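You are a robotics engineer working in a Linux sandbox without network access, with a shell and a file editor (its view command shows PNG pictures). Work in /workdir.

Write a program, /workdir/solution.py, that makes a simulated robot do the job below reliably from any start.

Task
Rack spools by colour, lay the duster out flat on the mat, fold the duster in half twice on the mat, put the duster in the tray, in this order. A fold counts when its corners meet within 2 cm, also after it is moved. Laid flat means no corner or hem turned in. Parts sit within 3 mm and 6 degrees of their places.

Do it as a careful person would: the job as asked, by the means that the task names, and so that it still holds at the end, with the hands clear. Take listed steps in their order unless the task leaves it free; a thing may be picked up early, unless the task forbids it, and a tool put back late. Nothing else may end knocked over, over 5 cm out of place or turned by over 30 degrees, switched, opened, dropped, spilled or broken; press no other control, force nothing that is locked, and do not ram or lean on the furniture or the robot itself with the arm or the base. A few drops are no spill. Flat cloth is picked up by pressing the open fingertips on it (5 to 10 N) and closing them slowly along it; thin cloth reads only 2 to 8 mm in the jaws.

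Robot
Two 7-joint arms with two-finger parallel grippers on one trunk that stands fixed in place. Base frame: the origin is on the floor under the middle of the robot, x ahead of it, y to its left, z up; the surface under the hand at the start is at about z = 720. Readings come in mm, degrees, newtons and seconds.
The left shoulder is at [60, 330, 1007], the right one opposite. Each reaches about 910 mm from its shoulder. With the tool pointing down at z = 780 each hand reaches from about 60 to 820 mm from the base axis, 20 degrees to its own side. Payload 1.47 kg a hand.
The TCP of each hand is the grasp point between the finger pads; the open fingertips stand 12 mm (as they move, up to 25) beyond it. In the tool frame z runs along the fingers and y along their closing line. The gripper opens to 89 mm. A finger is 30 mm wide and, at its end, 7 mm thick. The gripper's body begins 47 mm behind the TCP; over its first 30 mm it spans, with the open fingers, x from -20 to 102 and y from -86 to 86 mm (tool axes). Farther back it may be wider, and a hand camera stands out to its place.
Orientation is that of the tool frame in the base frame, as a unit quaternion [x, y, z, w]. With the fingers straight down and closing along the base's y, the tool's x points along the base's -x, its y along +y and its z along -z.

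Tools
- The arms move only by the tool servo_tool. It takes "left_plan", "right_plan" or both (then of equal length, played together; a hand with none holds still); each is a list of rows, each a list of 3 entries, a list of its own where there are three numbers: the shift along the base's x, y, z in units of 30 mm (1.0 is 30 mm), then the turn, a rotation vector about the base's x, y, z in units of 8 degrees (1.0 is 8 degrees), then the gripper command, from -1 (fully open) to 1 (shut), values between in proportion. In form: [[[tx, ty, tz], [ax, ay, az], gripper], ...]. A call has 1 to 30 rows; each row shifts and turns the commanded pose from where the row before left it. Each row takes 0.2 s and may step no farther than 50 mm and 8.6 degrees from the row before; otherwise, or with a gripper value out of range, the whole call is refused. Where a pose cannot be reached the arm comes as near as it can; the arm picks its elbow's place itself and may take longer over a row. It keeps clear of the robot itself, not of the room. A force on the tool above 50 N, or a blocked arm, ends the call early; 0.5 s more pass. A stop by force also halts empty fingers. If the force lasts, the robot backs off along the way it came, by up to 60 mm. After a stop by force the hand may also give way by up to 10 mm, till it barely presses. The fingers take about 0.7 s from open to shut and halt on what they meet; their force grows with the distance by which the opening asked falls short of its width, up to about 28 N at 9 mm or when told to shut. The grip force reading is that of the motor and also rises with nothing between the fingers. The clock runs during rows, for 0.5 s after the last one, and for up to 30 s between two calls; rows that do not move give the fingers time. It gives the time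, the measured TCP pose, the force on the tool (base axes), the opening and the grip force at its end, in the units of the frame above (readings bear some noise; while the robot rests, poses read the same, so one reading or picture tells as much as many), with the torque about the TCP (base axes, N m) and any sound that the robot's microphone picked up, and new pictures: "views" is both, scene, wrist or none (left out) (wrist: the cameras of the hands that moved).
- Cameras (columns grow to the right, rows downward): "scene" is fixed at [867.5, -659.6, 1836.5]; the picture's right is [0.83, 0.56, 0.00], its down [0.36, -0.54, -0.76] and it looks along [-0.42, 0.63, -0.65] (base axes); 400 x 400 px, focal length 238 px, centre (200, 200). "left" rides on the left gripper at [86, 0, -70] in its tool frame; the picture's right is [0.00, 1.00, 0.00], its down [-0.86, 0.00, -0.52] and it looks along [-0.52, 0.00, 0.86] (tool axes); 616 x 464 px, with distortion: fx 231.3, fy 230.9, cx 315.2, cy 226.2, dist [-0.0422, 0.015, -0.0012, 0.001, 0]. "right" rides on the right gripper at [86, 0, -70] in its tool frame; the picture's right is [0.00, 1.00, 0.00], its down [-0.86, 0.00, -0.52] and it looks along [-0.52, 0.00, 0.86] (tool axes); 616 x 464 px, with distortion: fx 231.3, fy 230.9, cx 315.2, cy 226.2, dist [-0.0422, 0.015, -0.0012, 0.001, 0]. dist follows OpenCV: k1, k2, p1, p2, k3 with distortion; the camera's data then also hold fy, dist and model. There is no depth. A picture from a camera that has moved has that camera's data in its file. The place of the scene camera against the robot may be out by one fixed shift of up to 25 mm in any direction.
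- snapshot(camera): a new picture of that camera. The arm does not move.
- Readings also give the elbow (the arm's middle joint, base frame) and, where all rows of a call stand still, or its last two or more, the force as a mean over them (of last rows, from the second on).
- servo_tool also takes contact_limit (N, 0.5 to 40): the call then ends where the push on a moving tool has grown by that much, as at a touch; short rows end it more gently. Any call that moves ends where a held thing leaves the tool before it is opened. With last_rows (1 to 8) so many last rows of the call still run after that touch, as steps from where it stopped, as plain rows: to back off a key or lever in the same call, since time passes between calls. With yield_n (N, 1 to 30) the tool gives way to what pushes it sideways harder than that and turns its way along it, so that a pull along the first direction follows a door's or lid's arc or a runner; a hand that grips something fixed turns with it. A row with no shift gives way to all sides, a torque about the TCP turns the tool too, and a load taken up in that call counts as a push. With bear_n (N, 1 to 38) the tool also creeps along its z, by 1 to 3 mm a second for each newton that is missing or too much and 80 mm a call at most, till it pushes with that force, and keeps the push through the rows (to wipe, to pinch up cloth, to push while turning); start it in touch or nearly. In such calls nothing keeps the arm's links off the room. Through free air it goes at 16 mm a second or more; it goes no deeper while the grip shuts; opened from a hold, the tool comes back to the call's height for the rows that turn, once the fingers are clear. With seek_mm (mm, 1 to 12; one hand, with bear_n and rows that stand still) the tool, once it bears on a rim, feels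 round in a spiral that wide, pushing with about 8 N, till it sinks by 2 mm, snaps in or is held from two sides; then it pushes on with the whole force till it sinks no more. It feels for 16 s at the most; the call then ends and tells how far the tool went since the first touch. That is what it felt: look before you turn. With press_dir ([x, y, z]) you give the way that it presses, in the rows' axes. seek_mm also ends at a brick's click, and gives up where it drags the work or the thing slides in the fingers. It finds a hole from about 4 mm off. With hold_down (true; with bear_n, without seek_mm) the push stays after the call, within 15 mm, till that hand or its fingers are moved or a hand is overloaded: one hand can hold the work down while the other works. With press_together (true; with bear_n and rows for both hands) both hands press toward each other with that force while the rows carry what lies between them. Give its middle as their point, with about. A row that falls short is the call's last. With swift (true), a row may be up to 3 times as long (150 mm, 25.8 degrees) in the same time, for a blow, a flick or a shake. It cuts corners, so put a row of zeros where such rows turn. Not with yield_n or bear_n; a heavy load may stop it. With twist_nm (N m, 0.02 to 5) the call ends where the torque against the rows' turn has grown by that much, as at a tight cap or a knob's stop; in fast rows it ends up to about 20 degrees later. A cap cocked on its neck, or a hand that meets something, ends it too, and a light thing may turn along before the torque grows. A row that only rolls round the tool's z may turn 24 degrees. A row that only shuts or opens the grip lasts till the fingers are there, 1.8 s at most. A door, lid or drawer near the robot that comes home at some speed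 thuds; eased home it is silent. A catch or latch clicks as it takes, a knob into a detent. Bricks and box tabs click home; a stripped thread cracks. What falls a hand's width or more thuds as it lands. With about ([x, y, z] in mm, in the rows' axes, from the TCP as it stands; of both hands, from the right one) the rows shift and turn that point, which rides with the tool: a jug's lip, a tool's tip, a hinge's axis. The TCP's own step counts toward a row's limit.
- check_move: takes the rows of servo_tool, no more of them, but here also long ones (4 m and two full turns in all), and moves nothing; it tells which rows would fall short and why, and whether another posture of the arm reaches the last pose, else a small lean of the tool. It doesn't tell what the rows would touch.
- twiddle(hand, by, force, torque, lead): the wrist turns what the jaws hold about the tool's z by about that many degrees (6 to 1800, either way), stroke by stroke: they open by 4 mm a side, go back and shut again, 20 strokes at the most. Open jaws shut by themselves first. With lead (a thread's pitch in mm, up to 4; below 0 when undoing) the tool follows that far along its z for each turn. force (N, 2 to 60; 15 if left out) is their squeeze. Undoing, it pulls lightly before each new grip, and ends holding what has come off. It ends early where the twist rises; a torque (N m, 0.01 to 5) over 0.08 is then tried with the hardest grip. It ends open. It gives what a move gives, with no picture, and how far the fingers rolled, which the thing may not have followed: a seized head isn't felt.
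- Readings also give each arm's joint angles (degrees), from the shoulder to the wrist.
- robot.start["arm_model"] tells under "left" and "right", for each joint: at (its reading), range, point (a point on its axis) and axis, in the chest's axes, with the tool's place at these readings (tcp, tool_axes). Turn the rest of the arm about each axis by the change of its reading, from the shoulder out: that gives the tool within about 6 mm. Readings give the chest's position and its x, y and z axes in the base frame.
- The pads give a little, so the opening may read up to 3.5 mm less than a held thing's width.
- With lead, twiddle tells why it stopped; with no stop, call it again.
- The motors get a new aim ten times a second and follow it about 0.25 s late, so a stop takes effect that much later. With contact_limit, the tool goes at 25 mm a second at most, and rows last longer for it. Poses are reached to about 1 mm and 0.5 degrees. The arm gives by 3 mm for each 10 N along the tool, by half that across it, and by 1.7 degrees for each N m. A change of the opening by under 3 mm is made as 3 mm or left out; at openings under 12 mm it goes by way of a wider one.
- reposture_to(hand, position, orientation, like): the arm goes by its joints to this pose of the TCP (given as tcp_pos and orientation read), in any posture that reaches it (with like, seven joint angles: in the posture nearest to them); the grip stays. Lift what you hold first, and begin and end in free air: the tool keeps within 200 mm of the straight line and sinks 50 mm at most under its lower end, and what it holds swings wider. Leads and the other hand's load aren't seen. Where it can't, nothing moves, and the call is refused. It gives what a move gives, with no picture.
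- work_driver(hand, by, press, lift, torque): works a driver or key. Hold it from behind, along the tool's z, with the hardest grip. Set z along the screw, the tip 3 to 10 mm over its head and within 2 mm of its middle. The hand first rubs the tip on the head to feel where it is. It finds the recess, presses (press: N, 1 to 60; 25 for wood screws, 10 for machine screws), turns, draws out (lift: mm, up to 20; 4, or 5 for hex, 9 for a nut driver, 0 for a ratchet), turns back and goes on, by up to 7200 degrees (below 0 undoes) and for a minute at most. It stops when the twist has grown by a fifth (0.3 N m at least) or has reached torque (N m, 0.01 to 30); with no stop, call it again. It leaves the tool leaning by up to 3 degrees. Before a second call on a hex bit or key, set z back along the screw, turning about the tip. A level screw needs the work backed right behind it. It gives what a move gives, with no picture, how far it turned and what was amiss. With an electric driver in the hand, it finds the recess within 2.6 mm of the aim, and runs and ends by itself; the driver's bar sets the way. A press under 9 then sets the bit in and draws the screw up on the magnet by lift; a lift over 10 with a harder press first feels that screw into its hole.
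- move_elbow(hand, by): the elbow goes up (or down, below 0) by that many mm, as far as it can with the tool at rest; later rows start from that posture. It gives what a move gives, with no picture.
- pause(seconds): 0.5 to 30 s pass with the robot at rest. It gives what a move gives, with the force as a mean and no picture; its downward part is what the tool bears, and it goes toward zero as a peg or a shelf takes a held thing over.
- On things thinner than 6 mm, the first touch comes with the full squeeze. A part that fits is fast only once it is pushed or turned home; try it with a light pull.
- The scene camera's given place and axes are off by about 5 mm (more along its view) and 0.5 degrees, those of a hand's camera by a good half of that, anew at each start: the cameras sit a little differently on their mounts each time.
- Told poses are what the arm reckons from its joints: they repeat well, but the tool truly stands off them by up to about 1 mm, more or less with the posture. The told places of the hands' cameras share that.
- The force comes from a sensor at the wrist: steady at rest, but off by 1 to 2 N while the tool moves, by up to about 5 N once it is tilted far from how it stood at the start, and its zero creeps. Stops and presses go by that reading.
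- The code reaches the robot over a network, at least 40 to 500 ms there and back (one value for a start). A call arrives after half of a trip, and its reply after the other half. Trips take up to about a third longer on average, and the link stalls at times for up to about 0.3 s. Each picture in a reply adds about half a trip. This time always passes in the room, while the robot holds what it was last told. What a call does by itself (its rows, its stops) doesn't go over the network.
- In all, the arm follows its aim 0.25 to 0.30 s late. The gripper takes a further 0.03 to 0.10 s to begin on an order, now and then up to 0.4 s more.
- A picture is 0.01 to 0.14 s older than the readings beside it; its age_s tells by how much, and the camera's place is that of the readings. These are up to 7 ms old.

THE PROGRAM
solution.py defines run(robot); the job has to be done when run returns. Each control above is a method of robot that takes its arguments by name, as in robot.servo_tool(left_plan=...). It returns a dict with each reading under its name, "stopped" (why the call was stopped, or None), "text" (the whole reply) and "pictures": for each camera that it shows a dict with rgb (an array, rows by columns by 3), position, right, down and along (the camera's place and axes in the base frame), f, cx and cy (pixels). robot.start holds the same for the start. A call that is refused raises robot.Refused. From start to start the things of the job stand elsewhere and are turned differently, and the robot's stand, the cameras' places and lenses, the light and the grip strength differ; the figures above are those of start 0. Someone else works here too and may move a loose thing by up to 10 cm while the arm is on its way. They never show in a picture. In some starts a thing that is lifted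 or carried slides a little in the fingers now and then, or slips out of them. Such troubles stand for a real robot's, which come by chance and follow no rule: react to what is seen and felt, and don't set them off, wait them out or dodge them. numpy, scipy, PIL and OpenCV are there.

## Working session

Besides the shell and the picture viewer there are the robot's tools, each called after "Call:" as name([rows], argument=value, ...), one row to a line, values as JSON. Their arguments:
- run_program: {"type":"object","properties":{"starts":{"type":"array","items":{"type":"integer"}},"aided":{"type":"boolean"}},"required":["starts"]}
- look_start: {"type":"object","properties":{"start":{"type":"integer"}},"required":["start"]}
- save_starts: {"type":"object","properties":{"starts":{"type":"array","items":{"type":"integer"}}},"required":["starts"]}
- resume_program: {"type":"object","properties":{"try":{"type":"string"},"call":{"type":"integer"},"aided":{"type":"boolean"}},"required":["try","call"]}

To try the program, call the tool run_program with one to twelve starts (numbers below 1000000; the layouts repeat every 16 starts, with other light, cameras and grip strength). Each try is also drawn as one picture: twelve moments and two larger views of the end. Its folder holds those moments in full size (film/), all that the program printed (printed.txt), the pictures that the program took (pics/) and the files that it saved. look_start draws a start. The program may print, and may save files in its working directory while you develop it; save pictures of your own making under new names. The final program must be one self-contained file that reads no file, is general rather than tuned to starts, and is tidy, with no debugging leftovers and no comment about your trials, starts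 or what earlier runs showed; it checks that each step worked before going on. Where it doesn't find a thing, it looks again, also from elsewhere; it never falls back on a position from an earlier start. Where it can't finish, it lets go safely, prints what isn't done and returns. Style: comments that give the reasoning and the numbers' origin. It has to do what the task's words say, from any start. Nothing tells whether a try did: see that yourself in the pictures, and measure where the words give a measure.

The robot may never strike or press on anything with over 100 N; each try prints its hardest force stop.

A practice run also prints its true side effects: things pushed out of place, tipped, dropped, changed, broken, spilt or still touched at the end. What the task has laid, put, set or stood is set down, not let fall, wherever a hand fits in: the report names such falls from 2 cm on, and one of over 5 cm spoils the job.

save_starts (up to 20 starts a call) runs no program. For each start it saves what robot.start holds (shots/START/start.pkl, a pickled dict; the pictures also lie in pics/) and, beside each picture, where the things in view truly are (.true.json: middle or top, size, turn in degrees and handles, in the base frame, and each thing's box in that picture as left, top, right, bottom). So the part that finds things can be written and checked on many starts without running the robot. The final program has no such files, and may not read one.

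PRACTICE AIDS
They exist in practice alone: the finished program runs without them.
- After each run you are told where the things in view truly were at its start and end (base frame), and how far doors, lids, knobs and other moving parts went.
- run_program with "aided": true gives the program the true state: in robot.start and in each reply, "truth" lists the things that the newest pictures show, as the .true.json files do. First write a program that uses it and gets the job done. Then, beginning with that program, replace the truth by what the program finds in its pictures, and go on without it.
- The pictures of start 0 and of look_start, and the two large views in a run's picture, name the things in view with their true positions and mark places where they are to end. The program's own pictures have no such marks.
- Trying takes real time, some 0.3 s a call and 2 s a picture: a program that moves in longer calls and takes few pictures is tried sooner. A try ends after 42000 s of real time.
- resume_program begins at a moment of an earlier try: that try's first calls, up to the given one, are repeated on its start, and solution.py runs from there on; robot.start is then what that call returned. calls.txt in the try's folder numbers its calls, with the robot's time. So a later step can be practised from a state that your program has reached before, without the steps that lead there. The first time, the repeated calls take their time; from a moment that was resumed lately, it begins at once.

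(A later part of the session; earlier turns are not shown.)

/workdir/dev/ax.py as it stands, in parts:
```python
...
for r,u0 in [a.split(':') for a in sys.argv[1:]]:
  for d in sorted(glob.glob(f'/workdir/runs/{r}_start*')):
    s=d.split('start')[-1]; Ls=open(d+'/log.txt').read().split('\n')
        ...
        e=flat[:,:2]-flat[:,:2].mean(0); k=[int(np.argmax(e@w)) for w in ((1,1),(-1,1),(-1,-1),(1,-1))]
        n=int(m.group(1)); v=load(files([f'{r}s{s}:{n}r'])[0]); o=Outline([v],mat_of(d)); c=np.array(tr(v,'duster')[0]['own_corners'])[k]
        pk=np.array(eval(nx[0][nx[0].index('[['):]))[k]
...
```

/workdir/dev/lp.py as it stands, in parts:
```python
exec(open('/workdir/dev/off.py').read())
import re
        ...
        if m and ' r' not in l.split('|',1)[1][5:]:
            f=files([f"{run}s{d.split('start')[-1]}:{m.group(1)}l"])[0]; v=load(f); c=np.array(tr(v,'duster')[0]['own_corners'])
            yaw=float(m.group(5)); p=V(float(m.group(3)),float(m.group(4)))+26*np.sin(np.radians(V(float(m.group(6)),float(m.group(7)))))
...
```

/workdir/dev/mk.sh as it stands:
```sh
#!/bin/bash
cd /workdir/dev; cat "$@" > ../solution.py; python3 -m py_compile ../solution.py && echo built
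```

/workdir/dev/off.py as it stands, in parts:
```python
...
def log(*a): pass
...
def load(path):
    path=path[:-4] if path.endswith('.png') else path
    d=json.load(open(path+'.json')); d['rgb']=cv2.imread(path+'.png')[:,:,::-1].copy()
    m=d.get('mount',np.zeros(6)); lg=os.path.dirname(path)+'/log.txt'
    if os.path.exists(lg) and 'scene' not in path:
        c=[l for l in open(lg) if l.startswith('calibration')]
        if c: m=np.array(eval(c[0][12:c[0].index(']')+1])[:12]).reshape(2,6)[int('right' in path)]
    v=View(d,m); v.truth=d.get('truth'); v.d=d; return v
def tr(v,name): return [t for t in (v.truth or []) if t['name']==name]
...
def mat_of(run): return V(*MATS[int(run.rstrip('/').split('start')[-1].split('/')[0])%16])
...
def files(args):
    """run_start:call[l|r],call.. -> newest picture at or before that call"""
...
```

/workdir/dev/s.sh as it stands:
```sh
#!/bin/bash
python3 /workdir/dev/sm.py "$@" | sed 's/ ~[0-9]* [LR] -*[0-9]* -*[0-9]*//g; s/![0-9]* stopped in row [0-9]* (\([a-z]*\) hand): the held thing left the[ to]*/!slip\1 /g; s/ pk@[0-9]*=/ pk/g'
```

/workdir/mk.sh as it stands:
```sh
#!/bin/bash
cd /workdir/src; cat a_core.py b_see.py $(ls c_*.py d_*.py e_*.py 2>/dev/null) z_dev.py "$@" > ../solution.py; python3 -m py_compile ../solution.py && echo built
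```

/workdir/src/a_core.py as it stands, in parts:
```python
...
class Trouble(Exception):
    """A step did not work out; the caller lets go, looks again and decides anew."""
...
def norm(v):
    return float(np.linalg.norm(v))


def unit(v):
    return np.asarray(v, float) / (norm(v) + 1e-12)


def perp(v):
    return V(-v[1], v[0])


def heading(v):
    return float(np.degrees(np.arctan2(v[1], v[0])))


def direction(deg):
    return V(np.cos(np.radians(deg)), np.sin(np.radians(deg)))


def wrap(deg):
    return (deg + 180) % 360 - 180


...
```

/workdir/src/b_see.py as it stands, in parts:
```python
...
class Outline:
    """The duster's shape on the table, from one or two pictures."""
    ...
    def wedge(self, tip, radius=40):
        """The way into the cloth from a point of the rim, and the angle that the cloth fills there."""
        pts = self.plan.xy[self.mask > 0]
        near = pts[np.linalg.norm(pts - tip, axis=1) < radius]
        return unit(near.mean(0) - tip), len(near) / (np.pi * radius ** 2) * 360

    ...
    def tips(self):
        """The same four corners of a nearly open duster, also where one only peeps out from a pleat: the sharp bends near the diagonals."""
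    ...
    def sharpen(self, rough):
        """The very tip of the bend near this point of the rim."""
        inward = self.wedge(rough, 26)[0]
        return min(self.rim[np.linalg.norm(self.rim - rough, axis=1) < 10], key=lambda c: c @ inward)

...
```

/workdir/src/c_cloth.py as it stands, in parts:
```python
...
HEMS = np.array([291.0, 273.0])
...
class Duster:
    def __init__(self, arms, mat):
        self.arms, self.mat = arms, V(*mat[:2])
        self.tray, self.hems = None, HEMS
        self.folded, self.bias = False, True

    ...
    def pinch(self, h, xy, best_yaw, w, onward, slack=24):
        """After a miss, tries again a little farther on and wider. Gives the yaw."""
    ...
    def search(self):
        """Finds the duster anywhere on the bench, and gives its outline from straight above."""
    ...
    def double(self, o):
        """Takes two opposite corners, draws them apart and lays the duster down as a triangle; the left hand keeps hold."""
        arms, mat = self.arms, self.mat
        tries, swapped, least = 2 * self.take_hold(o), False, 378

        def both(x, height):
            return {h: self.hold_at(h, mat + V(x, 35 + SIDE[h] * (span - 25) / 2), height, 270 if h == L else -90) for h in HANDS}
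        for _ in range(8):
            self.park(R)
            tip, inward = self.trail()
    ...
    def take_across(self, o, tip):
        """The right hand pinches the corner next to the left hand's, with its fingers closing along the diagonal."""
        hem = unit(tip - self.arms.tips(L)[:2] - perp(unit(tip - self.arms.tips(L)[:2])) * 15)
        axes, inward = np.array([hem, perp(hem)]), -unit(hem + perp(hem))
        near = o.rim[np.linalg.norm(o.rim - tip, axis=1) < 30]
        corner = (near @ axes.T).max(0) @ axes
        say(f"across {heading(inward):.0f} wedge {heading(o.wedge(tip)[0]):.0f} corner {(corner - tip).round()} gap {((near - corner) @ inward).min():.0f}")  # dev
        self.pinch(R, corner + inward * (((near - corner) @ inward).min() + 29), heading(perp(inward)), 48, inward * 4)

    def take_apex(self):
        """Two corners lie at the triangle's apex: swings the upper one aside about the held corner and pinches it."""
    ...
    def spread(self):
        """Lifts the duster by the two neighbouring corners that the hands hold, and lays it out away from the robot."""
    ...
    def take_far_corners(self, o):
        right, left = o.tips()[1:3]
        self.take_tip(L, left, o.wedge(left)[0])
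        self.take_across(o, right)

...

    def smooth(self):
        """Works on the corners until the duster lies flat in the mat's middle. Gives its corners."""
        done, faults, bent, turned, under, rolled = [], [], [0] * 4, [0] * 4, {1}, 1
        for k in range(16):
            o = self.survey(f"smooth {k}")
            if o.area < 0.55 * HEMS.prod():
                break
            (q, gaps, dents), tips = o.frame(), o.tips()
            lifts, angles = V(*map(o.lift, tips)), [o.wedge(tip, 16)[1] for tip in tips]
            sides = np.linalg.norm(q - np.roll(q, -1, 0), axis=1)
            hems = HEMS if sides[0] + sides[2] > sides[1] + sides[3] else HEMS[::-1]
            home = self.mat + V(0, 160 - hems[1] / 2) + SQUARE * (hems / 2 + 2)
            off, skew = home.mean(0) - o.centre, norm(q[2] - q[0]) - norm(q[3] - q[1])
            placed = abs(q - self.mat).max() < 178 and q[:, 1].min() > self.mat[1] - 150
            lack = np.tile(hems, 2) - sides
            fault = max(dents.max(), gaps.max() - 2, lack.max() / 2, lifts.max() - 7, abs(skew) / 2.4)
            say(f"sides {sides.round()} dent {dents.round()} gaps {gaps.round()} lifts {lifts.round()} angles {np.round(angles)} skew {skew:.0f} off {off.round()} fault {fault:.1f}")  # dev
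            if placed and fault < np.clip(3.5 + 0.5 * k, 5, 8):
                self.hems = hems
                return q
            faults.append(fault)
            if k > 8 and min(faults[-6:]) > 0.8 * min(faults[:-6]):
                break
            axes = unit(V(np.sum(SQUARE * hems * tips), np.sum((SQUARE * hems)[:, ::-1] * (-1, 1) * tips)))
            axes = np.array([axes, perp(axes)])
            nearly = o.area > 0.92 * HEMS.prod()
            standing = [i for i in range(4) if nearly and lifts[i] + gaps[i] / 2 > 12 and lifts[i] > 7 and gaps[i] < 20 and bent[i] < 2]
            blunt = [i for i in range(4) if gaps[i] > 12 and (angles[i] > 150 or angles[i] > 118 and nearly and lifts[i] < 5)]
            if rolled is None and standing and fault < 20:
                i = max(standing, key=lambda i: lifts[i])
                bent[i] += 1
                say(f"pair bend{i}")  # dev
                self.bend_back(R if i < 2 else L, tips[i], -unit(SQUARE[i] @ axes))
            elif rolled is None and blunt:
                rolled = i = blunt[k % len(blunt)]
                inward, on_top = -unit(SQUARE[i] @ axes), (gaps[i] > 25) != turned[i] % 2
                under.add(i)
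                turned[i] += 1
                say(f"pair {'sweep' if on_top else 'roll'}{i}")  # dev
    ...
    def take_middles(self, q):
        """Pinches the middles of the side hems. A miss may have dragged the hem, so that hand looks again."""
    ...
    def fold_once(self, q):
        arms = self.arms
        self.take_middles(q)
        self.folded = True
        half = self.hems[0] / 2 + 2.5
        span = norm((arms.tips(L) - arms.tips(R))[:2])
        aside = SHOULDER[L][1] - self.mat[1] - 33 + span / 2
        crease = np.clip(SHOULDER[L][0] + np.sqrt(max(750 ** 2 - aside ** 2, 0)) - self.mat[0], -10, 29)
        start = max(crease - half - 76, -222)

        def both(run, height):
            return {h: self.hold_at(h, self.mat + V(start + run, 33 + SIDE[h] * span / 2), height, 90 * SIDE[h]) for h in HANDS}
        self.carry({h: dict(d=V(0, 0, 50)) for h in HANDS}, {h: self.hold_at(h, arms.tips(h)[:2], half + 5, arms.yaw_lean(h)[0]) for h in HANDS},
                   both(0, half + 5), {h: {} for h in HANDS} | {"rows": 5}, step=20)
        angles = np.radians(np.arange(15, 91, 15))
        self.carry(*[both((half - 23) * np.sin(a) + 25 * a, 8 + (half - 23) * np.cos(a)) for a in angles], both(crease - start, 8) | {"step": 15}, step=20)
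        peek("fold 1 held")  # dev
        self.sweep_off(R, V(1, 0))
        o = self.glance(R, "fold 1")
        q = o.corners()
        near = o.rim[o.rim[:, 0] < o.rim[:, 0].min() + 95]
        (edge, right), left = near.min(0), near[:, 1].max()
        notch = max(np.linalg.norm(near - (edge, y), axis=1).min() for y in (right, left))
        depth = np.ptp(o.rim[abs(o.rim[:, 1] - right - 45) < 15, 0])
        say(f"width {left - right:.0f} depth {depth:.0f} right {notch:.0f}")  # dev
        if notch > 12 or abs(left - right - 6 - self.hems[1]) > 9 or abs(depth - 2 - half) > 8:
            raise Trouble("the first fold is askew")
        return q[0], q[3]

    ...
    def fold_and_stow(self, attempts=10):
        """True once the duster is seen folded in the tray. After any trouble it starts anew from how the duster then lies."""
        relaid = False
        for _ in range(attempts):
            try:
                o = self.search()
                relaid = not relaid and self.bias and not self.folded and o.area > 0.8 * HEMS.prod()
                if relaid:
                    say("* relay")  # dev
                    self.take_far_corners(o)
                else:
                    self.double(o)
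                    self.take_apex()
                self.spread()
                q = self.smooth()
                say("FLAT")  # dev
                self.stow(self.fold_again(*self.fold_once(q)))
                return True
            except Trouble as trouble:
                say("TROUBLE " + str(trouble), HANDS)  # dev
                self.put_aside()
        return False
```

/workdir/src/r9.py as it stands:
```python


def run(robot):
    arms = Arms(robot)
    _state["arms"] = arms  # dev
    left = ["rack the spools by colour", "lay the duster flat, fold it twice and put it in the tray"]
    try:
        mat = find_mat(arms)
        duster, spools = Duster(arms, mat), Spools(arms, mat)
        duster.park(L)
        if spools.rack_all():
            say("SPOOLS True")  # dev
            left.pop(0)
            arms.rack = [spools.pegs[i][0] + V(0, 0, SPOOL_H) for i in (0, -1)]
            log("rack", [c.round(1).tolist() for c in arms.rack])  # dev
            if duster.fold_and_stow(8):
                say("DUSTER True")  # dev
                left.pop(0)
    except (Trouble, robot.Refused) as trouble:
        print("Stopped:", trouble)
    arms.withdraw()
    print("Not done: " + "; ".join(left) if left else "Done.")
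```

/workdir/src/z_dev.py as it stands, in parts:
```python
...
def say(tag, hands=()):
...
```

```bash
cd /workdir && cat dev/off.py; grep -h "pinch w48\|advance\|drawn" runs/127_start106/log.txt | head -5; cat > dev/ac.py <<'P'
exec(open('/workdir/dev/off.py').read())
import re
T=[]
for r in sys.argv[1:]:
  for d in sorted(glob.glob(f'/workdir/runs/{r}_start*'),key=lambda d:int(d.split('start')[-1])):
    s=d.split('start')[-1]; Ls=open(d+'/log.txt').read().split('\n'); n=None; first=True
    for i,l in enumerate(Ls):
        m=re.match(r'\[(\d+) t=\d+\] drawn',l)
        if m: n=int(m.group(1))
        if 'triangle' in l: n0=int(re.match(r'\[(\d+)',l).group(1)); 
        if 'taut' in l and n is None:
            pass
        if n and 'pinch w48' in l and first:
            first=False
            v0=load(files([f'{r}s{s}:{n0}r'])[0]); v=load(files([f'{r}s{s}:{n}r'])[0]); mat=mat_of(d)
            o0=Outline([v0],mat); o=Outline([v],mat)
            c=np.array(tr(v,'duster')[0]['own_corners']); held=c[np.argmax(c[:,1])][:2]
            grip=held+unit(o0.centre-held)*18
            apex=o0.rim[np.argmax(o0.rim[:,0])]; hem=unit(apex-grip)
            tip=o.sharpen(o.rim[np.argmax(o.rim@(perp(hem)+.5*hem))])
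            hem=unit(tip-grip-perp(unit(tip-grip))*15); axes=np.array([hem,perp(hem)]); inward=-unit(hem+perp(hem))
            near=o.rim[np.linalg.norm(o.rim-tip,axis=1)<30]; corner=(near@axes.T).max(0)@axes
            gap=((near-corner)@inward).min(); new=corner+inward*(gap+29); old=tip+o.wedge(tip)[0]*29
            tc=c[np.argmin(np.linalg.norm(c[:,:2]-tip,axis=1))]
            f=[x for x in Ls[i:] if 'sides' in x or 'TROUBLE' in x][:2]
            print(r,s,f'dir {heading(inward):.0f} wedge {wrap(heading(o.wedge(tip)[0])-heading(inward)):.0f} gap {gap:.0f} new-old',((new-old)@axes.T).round(),'true',((tc[:2]-corner)@axes.T).round(),tc[2]-723,[re.sub(r'.*sides (\[.*?\]).*fault',r'\1',x)[:40] for x in f])
P
python3 dev/ac.py 122 127
```

```text
import json,pickle,glob,os,sys
for f in ['a_core.py','b_see.py']+sorted(os.path.basename(x) for x in glob.glob('/workdir/src/[cde]_*.py')): exec(open('/workdir/src/'+f).read())
def say(*a,**k): pass
def log(*a): pass
def say_cloth(*a,**k): pass
def load(path):
    path=path[:-4] if path.endswith('.png') else path
    d=json.load(open(path+'.json')); d['rgb']=cv2.imread(path+'.png')[:,:,::-1].copy()
    m=d.get('mount',np.zeros(6)); lg=os.path.dirname(path)+'/log.txt'
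    if os.path.exists(lg) and 'scene' not in path:
        c=[l for l in open(lg) if l.startswith('calibration')]
        if c: m=np.array(eval(c[0][12:c[0].index(']')+1])[:12]).reshape(2,6)[int('right' in path)]
    v=View(d,m); v.truth=d.get('truth'); v.d=d; return v
def tr(v,name): return [t for t in (v.truth or []) if t['name']==name]
MATS=[(600,25),(550,-25),(650,-75),(500,-25),(500,25),(600,75),(550,225),(500,25),(600,25),(600,-25),(600,-125),(550,25),(600,-25),(550,75),(600,-75),(500,-25)]
def mat_of(run): return V(*MATS[int(run.rstrip('/').split('start')[-1].split('/')[0])%16])
def show(tiles,cols,name='a'):
    H=max(t.shape[0] for t in tiles); W=max(t.shape[1] for t in tiles); T=[]
    for t in tiles:
        if t.ndim==2: t=np.dstack([t]*3)
        c=np.zeros((H,W,3),np.uint8); c[:t.shape[0],:t.shape[1]]=t; T.append(c)
    while len(T)%cols: T.append(np.zeros((H,W,3),np.uint8))
    cv2.imwrite(f'/workdir/dev/v/{name}.png',np.vstack([np.hstack(T[i:i+cols]) for i in range(0,len(T),cols)])[:,:,::-1])
def mark(im,pl,p,col=(255,0,0),txt=None,r=3):
    c=tuple(int(round(x)) for x in pl.cell(p)); cv2.circle(im,c,r,col,1)
    if txt is not None: cv2.putText(im,str(txt),(c[0]+4,c[1]-3),0,.4,col,1)
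def files(args):
    """run_start:call[l|r],call.. -> newest picture at or before that call"""
    out=[]
    for a in args:
        if ':' not in a: out.append(a); continue
        r,cs=a.split(':'); r='/workdir/runs/'+r.replace('s','_start')
        for c in cs.split(','):
            cam={'r':'right','l':'left','s':'scene'}.get(c[-1],'left'); n=int(c.rstrip('lrs'))
            out.append([f for f in sorted(glob.glob(f'{r}/p*_{cam}.png')) if int(os.path.basename(f)[1:4])<=n][-1])
    return out
[57 t=145] drawn area 31.5 open 0.43 top 755 [[465,102,755],[600,-111,731],[498,-272,730],[620,-55,724]]
[57 t=145] advance 31 122
[62 t=158] pinch w48 | r [595, -48, 749] y-67 l0,-0 F[-2.6, -1.7, 6.7] g2.3
[187 t=436] pinch w48 | r [750, -196, 749] y-133 l-0,1 F[-2.7, 3.1, 6.6] g2.3
122 92 dir -169 wedge 4 gap 2 new-old [-0.  0.] true [-2. -1.] 4.0 ['[233. 289. 311. 268.] 33.4', '[283. 276. 294. 273.] 4.1']
122 93 dir -179 wedge 4 gap 9 new-old [-0.  0.] true [-4. -5.] 1.0 ['[279. 269. 280. 272.] 71.5', '[215. 294. 321. 272.] 36.2']
122 94 dir -174 wedge 11 gap 6 new-old [-1. -0.] true [-10. -11.] 22.0 ['[284. 254. 275. 236.] 59.8', '[281. 263. 293. 263.] 13.9']
122 95 dir -177 wedge 3 gap 3 new-old [ 0. -0.] true [-1.  2.] 1.0 ['[235. 282. 321. 270.] 39.9', '[290. 277. 295. 273.] 4.3']
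122 96 dir -174 wedge 6 gap 3 new-old [-1.  1.] true [-4. -1.] 3.0 ['[284. 265. 288. 273.] 65.7', '[283. 263. 292. 270.] 10.5']
122 97 dir -176 wedge 8 gap 5 new-old [-0. -0.] true [-3.  1.] 1.0 ['[282. 258. 267. 273.] 62.7', '[290. 275. 294. 272.] 2.4']
122 98 dir -172 wedge 5 gap 3 new-old [-0.  0.] true [-0.  2.] 1.0 ['[246. 272. 302. 272.] 40.3', '[292. 271. 291. 274.] 11.2']
122 99 dir -177 wedge 2 gap 2 new-old [-0.  0.] true [-1. -1.] 5.0 ['[264. 249. 266. 317.] 34.1', '[270. 291. 273. 292.] 2.7']
122 100 dir -167 wedge 1 gap 1 new-old [-0.  0.] true [-1. -1.] 5.0 ['[270. 260. 267. 265.] 48.6', '[291. 274. 293. 273.] 3.8']
122 101 dir -176 wedge 11 gap 4 new-old [-1.  1.] true [-4. -0.] 5.0 ['[217. 289. 313. 274.] 48.8', '[294. 278. 294. 275.] 3.7']
122 102 dir -180 wedge 17 gap 10 new-old [ 0. -2.] true [-15.  -2.] 11.0 ['[69 t=186] TROUBLE the duster does not c', '[206. 266. 284. 272.] 35.2']
122 103 dir -179 wedge 4 gap 2 new-old [ 0. -0.] true [-1.  2.] 2.0 ['[282. 264. 282. 270.] 58.3', '[294. 272. 295. 272.] 2.5']
127 104 dir -173 wedge 2 gap 4 new-old [ 0. -0.] true [-0.  1.] 1.0 ['[274. 251. 273. 277.] 12.2', '[293. 271. 290. 268.] 5.0']
127 105 dir -176 wedge 6 gap 3 new-old [-1.  0.] true [-1. -3.] 6.0 ['[282. 257. 293. 274.] 11.1', '[295. 277. 293. 272.] 2.7']
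127 106 dir -178 wedge 18 gap 12 new-old [-0. -2.] true [ -6. -16.] 1.0 ['[248. 243. 289. 205.] 34.1', '[279. 269. 296. 232.] 20.7']
127 107 dir -179 wedge 5 gap 2 new-old [-1.  1.] true [-0. -0.] 2.0 ['[265. 264. 296. 263.] 23.5', '[294. 268. 294. 273.] 4.8']
127 108 dir -179 wedge 6 gap 4 new-old [ 0. -0.] true [-4.  1.] 2.0 ['[296. 235. 279. 276.] 18.9', '[293. 271. 290. 271.] 6.5']
127 109 dir -178 wedge 4 gap 7 new-old [ 0. -0.] true [ 0. -6.] 1.0 ['[269. 269. 293. 268.] 24.5', '[270. 269. 293. 268.] 25.4']
127 110 dir -169 wedge 20 gap 16 new-old [ 1. -3.] true [-16. -25.] 1.0 ['[279. 266. 284. 203.] 47.6', '[291. 285. 295. 211.] 31.1']
127 111 dir -177 wedge 5 gap 2 new-old [-0.  0.] true [-1.  0.] 3.0 ['[288. 268. 295. 210.] 31.4', '[299. 278. 297. 216.] 28.5']
127 112 dir -169 wedge 3 gap 2 new-old [-1.  1.] true [-1.  1.] 5.0 ['[259. 219. 263. 288.] 29.7', '[272. 258. 260. 288.] 25.2']
127 113 dir -175 wedge 1 gap 3 new-old [ 1. -1.] true [-2. -1.] 3.0 ['[288. 262. 278. 272.] 12.7', '[294. 275. 293. 273.] 6.0']
127 114 dir -177 wedge 1 gap 2 new-old [ 0. -0.] true [ 0. -1.] 2.0 ['[281. 254. 293. 276.] 12.8', '[293. 271. 290. 267.] 5.0']
127 118 dir -178 wedge 10 gap 12 new-old [ 0. -1.] true [-12. -15.] 17.0 ['[280. 256. 286. 272.] 31.7', '[283. 256. 284. 271.] 33.8']
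```

```bash
cd /workdir && ls runs | sed 's/_start.*//' | sort | uniq -c | awk '$1>5' | tail -12 | tr '\n' ' '; python3 dev/tk.py 127 122 119 | cut -c1-175
```

```text
     12 081      12 085      12 086      12 087      12 088      12 089      12 090      12 096      12 099      12 119      12 122      12 127 127s104 z[6,1,1,3] lf[4,0,0,2] gp[2,0,1,1] an[93,101,109,109] | F1 2,4 | 7 [[0,0,7],[2,5,4],[1,0,1]]
127s105 z[1,5,1,1] lf[-1,3,0,-1] gp[4,5,2,3] an[121,116,111,104] | F1 13,12 | 33 [[15,-24,1],[3,5,1],[20,-23,0]]
127s105 z[2,1,1,8] lf[0,-1,0,4] gp[2,1,2,6] an[102,104,103,111] | F1 28,12 | 37 [[2,-25,0],[7,11,4],[8,-17,0]]
127s106 z[15,1,1,1] lf[12,-1,-1,0] gp[1,1,4,4] an[134,117,111,121] | F1 2,4 | 19 [[-3,4,9],[-1,15,3],[2,-4,0]]
127s107 z[10,1,9,1] lf[7,-1,7,-1] gp[0,4,4,1] an[104,116,128,103] | F1 1,10 | 15 [[2,-6,14],[5,-4,8],[6,0,3]]
127s108 z[9,1,1,2] lf[7,-1,0,0] gp[7,3,1,2] an[129,115,105,103] | F1 10,3 | 12 [[3,2,11],[1,-1,4],[2,0,0]]
127s109 z[1,1,7,3] lf[0,-1,5,1] gp[1,1,4,2] an[109,117,127,113] | F1 2,10 | 13 [[-2,3,7],[-2,12,5],[2,2,7]]
127s110 z[12,8,1,1] lf[9,5,-1,0] gp[1,2,0,4] an[117,113,109,121] | F1 10,3 | 41 [[-5,8,26],[7,36,2],[0,-4,1]]
127s112 z[1,1,1,5] lf[0,-1,-1,3] gp[3,2,1,1] an[112,112,100,113] | F1 1,2 | 7 [[-1,-6,4],[-2,0,2],[0,-3,0]]
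127s113 z[11,1,1,2] lf[8,-1,-3,-1] gp[5,1,4,2] an[121,113,127,109] | F1 4,1 | 12 [[3,-1,12],[1,-1,3],[0,1,1]]
127s114 z[4,3,2,2] lf[3,-1,-1,0] gp[0,0,0,2] an[109,108,102,122] | F1 5,7 | 10 [[-7,0,7],[-3,1,1],[-3,-2,0]]
127s118 z[10,1,1,9] lf[7,-2,0,7] gp[1,1,1,1] an[122,115,104,116] | F1 4,4 | 12 [[2,-3,11],[2,1,6],[2,-4,0]]
122s92 z[11,1,1,1] lf[8,-1,-1,-1] gp[4,1,1,3] an[115,97,113,113] | F1 1,5 | 19 [[4,-17,8],[5,-1,4],[1,-7,0]]
122s93 z[5,1,1,1] lf[3,-1,-1,0] gp[2,1,0,3] an[97,114,108,128] | F1 3,6 | 11 [[-1,-10,4],[1,-3,2],[1,-6,1]]
122s94 z[15,11,1,18] lf[12,7,-3,15] gp[3,5,1,8] an[127,137,115,143] | F1 14,2 | 36 [[13,-14,17],[36,-4,2],[7,-11,0]]
122s95 z[12,3,1,1] lf[10,1,-2,-2] gp[3,0,2,6] an[118,103,103,114] | F1 9,5 | 15 [[2,0,14],[0,-2,3],[1,-5,0]]
122s96 z[1,1,4,4] lf[1,-1,1,3] gp[1,1,1,4] an[109,114,98,115] | F1 1,8 | 16 [[3,-15,5],[8,-13,4],[1,-8,3]]
122s97 z[12,1,1,1] lf[9,-2,-1,-1] gp[4,5,0,3] an[125,123,108,118] | F1 4,5 | 14 [[3,-8,11],[3,-1,4],[2,-5,0]]
122s98 z[6,3,1,10] lf[3,-1,-1,6] gp[3,2,0,1] an[99,105,115,113] | F1 2,4 | 43 [[19,-30,4],[30,-31,0],[1,-3,0]]
122s99 z[7,1,3,8] lf[6,-1,1,3] gp[3,2,1,1] an[123,111,96,108] | F1 3,5 | 12 [[3,-2,11],[3,-1,5],[1,-1,3]]
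122s100 z[13,1,1,8] lf[10,-1,1,7] gp[2,1,4,2] an[118,103,124,113] | F1 16,25 X  the first fold is askew 
122s101 z[5,1,1,6] lf[3,-1,-1,4] gp[0,2,1,2] an[98,118,103,113] | F1 1,2 | 8 [[0,-6,6],[2,-1,4],[0,0,1]]
122s103 z[1,1,1,4] lf[-2,-2,-1,2] gp[2,2,0,2] an[105,115,100,107] | F1 3,3 | 6 [[-2,-4,4],[1,0,3],[-1,-2,1]]
119s80 z[9,1,1,5] lf[4,-5,0,3] gp[1,1,0,0] an[98,115,102,105] | F1 8,9 | 20 [[3,3,18],[-1,3,11],[-4,-4,1]]
119s81 z[9,1,1,3] lf[8,-1,-2,2] gp[2,1,1,2] an[112,108,110,103] | F1 5,11 | 18 [[-14,3,11],[-12,7,4],[-7,-4,1]]
119s82 z[3,7,1,7] lf[3,3,-2,6] gp[1,1,2,0] an[97,111,112,115] | F1 13,8 | 30 [[3,-8,8],[9,20,4],[0,-8,0]]
119s83 z[1,1,8,3] lf[-1,0,6,3] gp[1,1,1,1] an[110,113,106,115] | F1 3,9 | 11 [[-1,-5,4],[1,-10,4],[-1,-7,2]]
119s84 z[10,1,1,3] lf[7,0,-1,0] gp[2,2,1,1] an[105,115,104,108] | F1 9,5 | 10 [[1,-3,10],[0,0,4],[1,-5,1]]
119s85 z[7,1,1,1] lf[5,-2,-1,0] gp[1,3,1,2] an[100,127,111,114] | F1 20,31 X  the first fold is askew 
119s85 z[10,4,1,1] lf[7,2,0,0] gp[4,2,5,1] an[132,105,132,109] | F1 14,19 | 21 [[-11,6,17],[-13,4,12],[-8,-7,15]]
119s86 z[6,1,1,12] lf[4,-2,0,7] gp[1,0,1,5] an[99,102,108,124] | F1 10,21 | 26 [[-15,-6,20],[-13,-3,17],[-16,-15,6]]
119s87 z[1,1,1,5] lf[-1,-2,-2,2] gp[0,2,1,3] an[111,117,102,108] | F1 11,9 | 14 [[6,-12,5],[9,-6,4],[7,-9,0]]
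119s88 z[1,1,1,1] lf[-1,-1,0,1] gp[1,0,1,1] an[112,111,108,111] | F1 3,7 | 10 [[-6,1,5],[-3,4,3],[-2,-5,0]]
119s89 z[8,1,1,8] lf[6,-1,-2,5] gp[1,2,2,4] an[103,109,100,119] | F1 17,16 | 25 [[12,-17,14],[9,-9,3],[8,-18,0]]
119s90 z[1,1,1,1] lf[1,0,-2,-2] gp[0,2,2,5] an[109,117,113,127] | F1 6,11 | 21 [[-1,-21,2],[3,-18,1],[-3,-8,0]]
119s91 z[4,1,1,17] lf[2,-1,0,14] gp[2,1,1,10] an[101,110,98,142] | F1 5,30 | 30 [[-23,-10,17],[-16,-13,15],[-15,-17,12]]
```

```bash
cd /workdir && dev/s.sh 119 | sed -E 's/ g[0-9.\/]+//g; s/ @[0-9]+=[0-9.]+\/f/ /g; s/ tri@[0-9]+//g' | cut -c1-300
```

```text
== 80: SPOOLS True
  @76 .26 len339 span385 adv48 39 p1un3 51 p1un3 65 p1un3 10 p02 10 p1un3 11 pbend2 11 p02 11 p1un3 12 pbend2 13 X(duster does not come flat)
  @220 .95 * relay 54 p1un3 4 pbend1 3 pbend1 10 proll1 32 p1un3 6 p02 4 FLAT F1@303(271x151) pk20 [0 2][2.7 2.5] high 9 pk13 pk13 pk14 pk16 [2 0][4.8 2.6] high 10 pk13 [2 0][4.4 2.7] high 12 DUSTER True
== 81: SPOOLS True
  @69 .31 len359 span382 adv36 50 p1un3 3 p1un2 3 FLAT F1@154(271x150) pk18 [5 0][0.2 4.7] high 10 pk13 pk15 pk13 pk13 [4 2][2.6 2.8] high 5 pk12 [4 0][2.8 2.3] high 4 DUSTER True
== 82: !16 the right tool went since the first touch: [-1.3, -1.8, !27 the right tool went since the first touch: [-3.5, -0.6, !38 the right tool went since the first touch: [-4.9, -1.6, !49 the right tool went since the first touch: [-2.2, -2.0, !60 the right tool went since the first touch: [-0.4,
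  @79 .28 len316 span376 span390 adv50 69 p1un3 21 p02 4 pbend3 8 p03 4 FLAT F1@184(273x153) pk30 [0 2][1.9 5.4] high 6 pk34 pk37 pk37 pk36 [10 7][3 4.7] high 2 pk36 [4 4][3.9 1.6] high 1 DUSTER True
== 83: SPOOLS True
  @69 .24 X(hand can't get at duster)
  @84 .28 len368 span380 adv10 adv10 adv18 64 p1un3 65 p1un3 54 p1un3 60 proll1 82 p1un3 66 p1un3 48 p1un3 45 p1un3 44 p1un3 46 X(duster does not come flat)
  @240 .91 len335 span372 span392 adv56 32 p1un3 30 p02 40 proll1 46 p1un3 42 p1un3 14 p02 5 FLAT F1@373(292x140) pk11 [4 0][7.2 -0.7] high 3 pk9 pk18 pk18 pk17 [19 0][-18.3 1.9] high 3 pk16 [19 0][-8.9 1.9] high 7 pk11 [9 0][-8.6 1.8] high 4 X(corners do not meet)
  @432 .26 len257 len259 span285 span314 len258 len335 span365 span387 adv8 adv10 adv18 29 p1un3 24 p02 24 proll1 28 p1un3 11 p02 12 p1un3 12 p1un3 11 p02 11 p1un3 11 p02 11 X(duster does not come flat)
  @656 .98 * relay 44 p1un3 30 p02 43 proll1 35 p1un3 35 p02 39 p1un3 40 p02 35 p1un3 28 p02 27 X(duster does not come flat)
  @769 .93 len371 span390 !slipleft X(stopped in row 8 (left hand): he)
  @807 .33 len369 span398 adv14 adv16 adv16 24 p1un3 22 p02 17 p1un3 18 p02 14 p1un3 15 p02 15 p1un3 16 p02 18 p1un3 16 X(duster does not come flat)
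  @968 1.0 * relay !slipright X(stopped in row 11 (right hand): )
== 84: SPOOLS True
  @91 .29 len340 !slipright span389 adv53 60 p1un3 2 FLAT F1@172(274x151) pk10 [0 0][1.6 0.6] high 8 pk10 pk12 pk17 pk20 [10 0][-1.3 1.8] high 4 pk15 [8 2][0.2 1.6] high 4 DUSTER True
== 85: SPOOLS True
  @69 .31 len371 span394 adv59 50 p1un3 4 FLAT F1@154(255x156) X(first fold is askew)
  @165 .52 len349 len357 span380 adv52 42 p1un3 4 FLAT F1@251(272x152) pk21 [14 0][2.5 0.6] high 14 pk12 [7 0][2.9 0.3] high 2 pk12 pk13 pk13 pk12 [13 0][2.7 0.2] high 2 pk12 [14 0][2.6 0.4] high 2 pk13 [12 0][2.6 0.7] high 4 DUSTER True
== 86: !60 the right tool went since the first touch: [2.8, -1.3, - SPOOLS True
  @70 .27 len349 span396 adv52 43 p1un3 40 p02 30 p1un3 26 p02 15 p1un3 32 proll1 68 p1un3 38 p02 28 proll1 42 p1un3 18 X(duster does not come flat)
  @219 .97 * relay 47 p1un3 51 p03 42 proll1 44 p1un3 16 proll1 49 p1un3 14 proll1 39 p1un3 9 pbend1 11 pbend1 11 pbend1 11 p02 9 p1un3 12 proll1 35 X(duster does not come flat)
  @365 .92 len356 span379 adv32 58 p1un3 20 p02 18 proll1 48 p1un3 12 pbend1 6 p03 6 pbend1 5 FLAT F1@491(263x148) pk26 [7 0][-2.4 1.5] high 10 pk23 pk18 pk19 pk22 [16 4][1 4.5] high 2 pk20 [15 2][1.9 3.9] high -1 pk20 [15 2][2.2 4.1] high 0 DUSTER True
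== 87: SPOOLS True
  @70 .31 len371 span386 adv17 adv40 51 p1un3 5 FLAT F1@156(261x147) pk14 [0 4][3.4 8.5] high 6 pk11 pk12 pk12 pk13 [10 8][3.5 9 ] high 3 pk13 [8 8][5.3 9.1] high 2 pk13 [10 7][5 8.9] high 3 DUSTER True
== 88: !slipright SPOOLS True
  @88 .29 len346 span379 adv25 adv57 65 p1un3 15 p02 7 p1un3 6 p02 3 FLAT F1@197(266x150) pk10 [2 0][0.1 2.5] high 3 pk7 pk12 pk12 pk12 [8 8][1.9 7.3] high 1 pk11 [7 7][2.2 6.4] high 0 pk7 [2 7][0 5.8] high 5 DUSTER True
== 89: SPOOLS True
  @69 .33 len331 span385 adv53 61 p1un3 3 FLAT F1@146(274x148) pk25 [0 4][0.9 7.6] high 10 pk26 pk25 pk23 pk24 [0 11][7.2 11.2] high 4 pk22 [0 13][7 11.2] high 4 pk21 [0 10][7.2 10.4] high 4 DUSTER True
== 90: SPOOLS True
  @74 .27 len383 span400 adv44 48 p1un3 4 FLAT F1@151(269x153) pk21 [0 2][4.7 5.5] high 2 pk20 pk15 pk14 pk13 [0 2][5.1 4.3] high 5 pk14 [0 0][5.6 4.2] high 5 DUSTER True
== 91: SPOOLS True
  @68 .3 len343 span390 adv62 51 p1un3 5 pbend1 !slipright 4 pbend1 !slipright 5 pbend1 5 p02 4 X(duster does not come flat)
  @179 1.0 * relay 35 p1un3 33 p1un3 3 pbend1 3 pbend1 3 pbend1 3 X(duster does not come flat)
  @254 1.0 len377 span400 adv47 41 p1un3 46 p1un3 44 p1un3 38 p1un3 38 p1un2 17 proll1 27 p1un3 22 proll1 52 p1un3 48 p1un3 41 p1un3 40 X(duster does not come flat)
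  @406 .87 * relay X(a hand has no room for its move)
  @437 .66 len351 span368 span386 adv53 32 p1un3 14 pbend1 4 pbend1 !slipright 40 p02 31 p1un3 8 pbend1 9 p02 9 p1un3 11 proll1 37 X(duster does not come flat)
  @576 .96 * relay 64 p1un3 12 pbend1 11 pbend1 10 pbend1 11 p02 10 p1un3 13 proll1 39 p1un3 37 p1un3 18 X(duster does not come flat)
  @683 1.0 len340 span400 adv49 46 p1un3 11 pbend1 10 pbend1 8 pbend1 9 p02 8 p1un3 9 p02 9 p1un3 8 p02 8 FLAT F1@819(273x151) pk30 [2 0][3.7 1.8] high 17 !slipleft pk26 pk10 pk9 pk10 [4 0][1.3 3 ] high 10 pk9 [4 0][1.8 3 ] high 8 DUSTER True
```

```bash
cd /workdir && python3 - <<'P'
p='src/c_cloth.py'; s=open(p).read()
s=s.replace('''        hem = unit(tip - self.arms.tips(L)[:2] - perp(unit(tip - self.arms.tips(L)[:2])) * 15)
        axes, inward = np.array([hem, perp(hem)]), -unit(hem + perp(hem))
        near = o.rim[np.linalg.norm(o.rim - tip, axis=1) < 30]
        corner = (near @ axes.T).max(0) @ axes
        say(f"across {heading(inward):.0f} wedge {heading(o.wedge(tip)[0]):.0f} corner {(corner - tip).round()} gap {((near - corner) @ inward).min():.0f}")  # dev
        self.pinch(R, corner + inward * (((near - corner) @ inward).min() + 29), heading(perp(inward)), 48, inward * 4)
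''','''        diagonal = heading(tip - self.arms.tips(L)[:2]) - 138
        self.pinch(R, tip + o.wedge(tip)[0] * 29, diagonal + 90, 48, direction(diagonal) * 4)
''')
s=s.replace('''    def smooth(self):''','''    def smooth(self, fussy):''')
s=s.replace('''            if placed and fault < np.clip(3.5 + 0.5 * k, 5, 8):
                self.hems = hems
                return q
            faults.append(fault)
''','''            flat, curled = placed and fault < np.clip(3.5 + 0.5 * k, 5, 8), fussy and lifts[3] > 2.5
            if flat and not curled:
                self.hems = hems
                return q
            if flat and bent[3] > 1:
                self.relay = False
                raise Trouble("a corner stays curled")
            faults.append(fault)
''')
s=s.replace('''            if rolled is None and standing and fault < 20:
                i = max(standing, key=lambda i: lifts[i])
''','''            if flat or rolled is None and standing and fault < 20:
                i = 3 if flat else max(standing, key=lambda i: lifts[i])
''')
s=s.replace('''        relaid = False
        for _ in range(attempts):
            try:
                o = self.search()
                relaid = not relaid and self.bias and not self.folded and o.area > 0.8 * HEMS.prod()
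                if relaid:
                    say("* relay")  # dev
                    self.take_far_corners(o)
                else:
                    self.double(o)
                    self.take_apex()
                self.spread()
                q = self.smooth()
''','''        for attempt in range(attempts):
            try:
                o = self.search()
                relay, self.relay = self.relay and o.area > 0.8 * HEMS.prod(), False
                if relay:
                    say("* relay")  # dev
                    self.take_far_corners(o)
                else:
                    self.double(o)
                    self.take_apex()
                    self.relay = self.bias
                self.spread()
                q = self.smooth(fussy=attempt < attempts // 2)
''')
s=s.replace("self.folded, self.bias = False, True","self.folded, self.relay, self.bias = False, False, True")
s=s.replace('''        self.take_middles(q)
        self.folded = True
''','''        self.take_middles(q)
        self.folded, self.relay = True, False
''')
open(p,'w').write(s)
P
sed -i 's/fold_and_stow(8)/fold_and_stow(8)/' src/r9.py; ./mk.sh r9.py; python3 - <<'P'
import numpy as np
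# check the direction: hem heading -42 (tip - grip) -> inward about -180
h=-42; print(h-138)
P
grep -n "take_across" src/c_cloth.py
```

```text
built
-180
261:    def take_across(self, o, tip):
282:                return self.take_across(o, tip)
317:        self.take_across(o, right)
```

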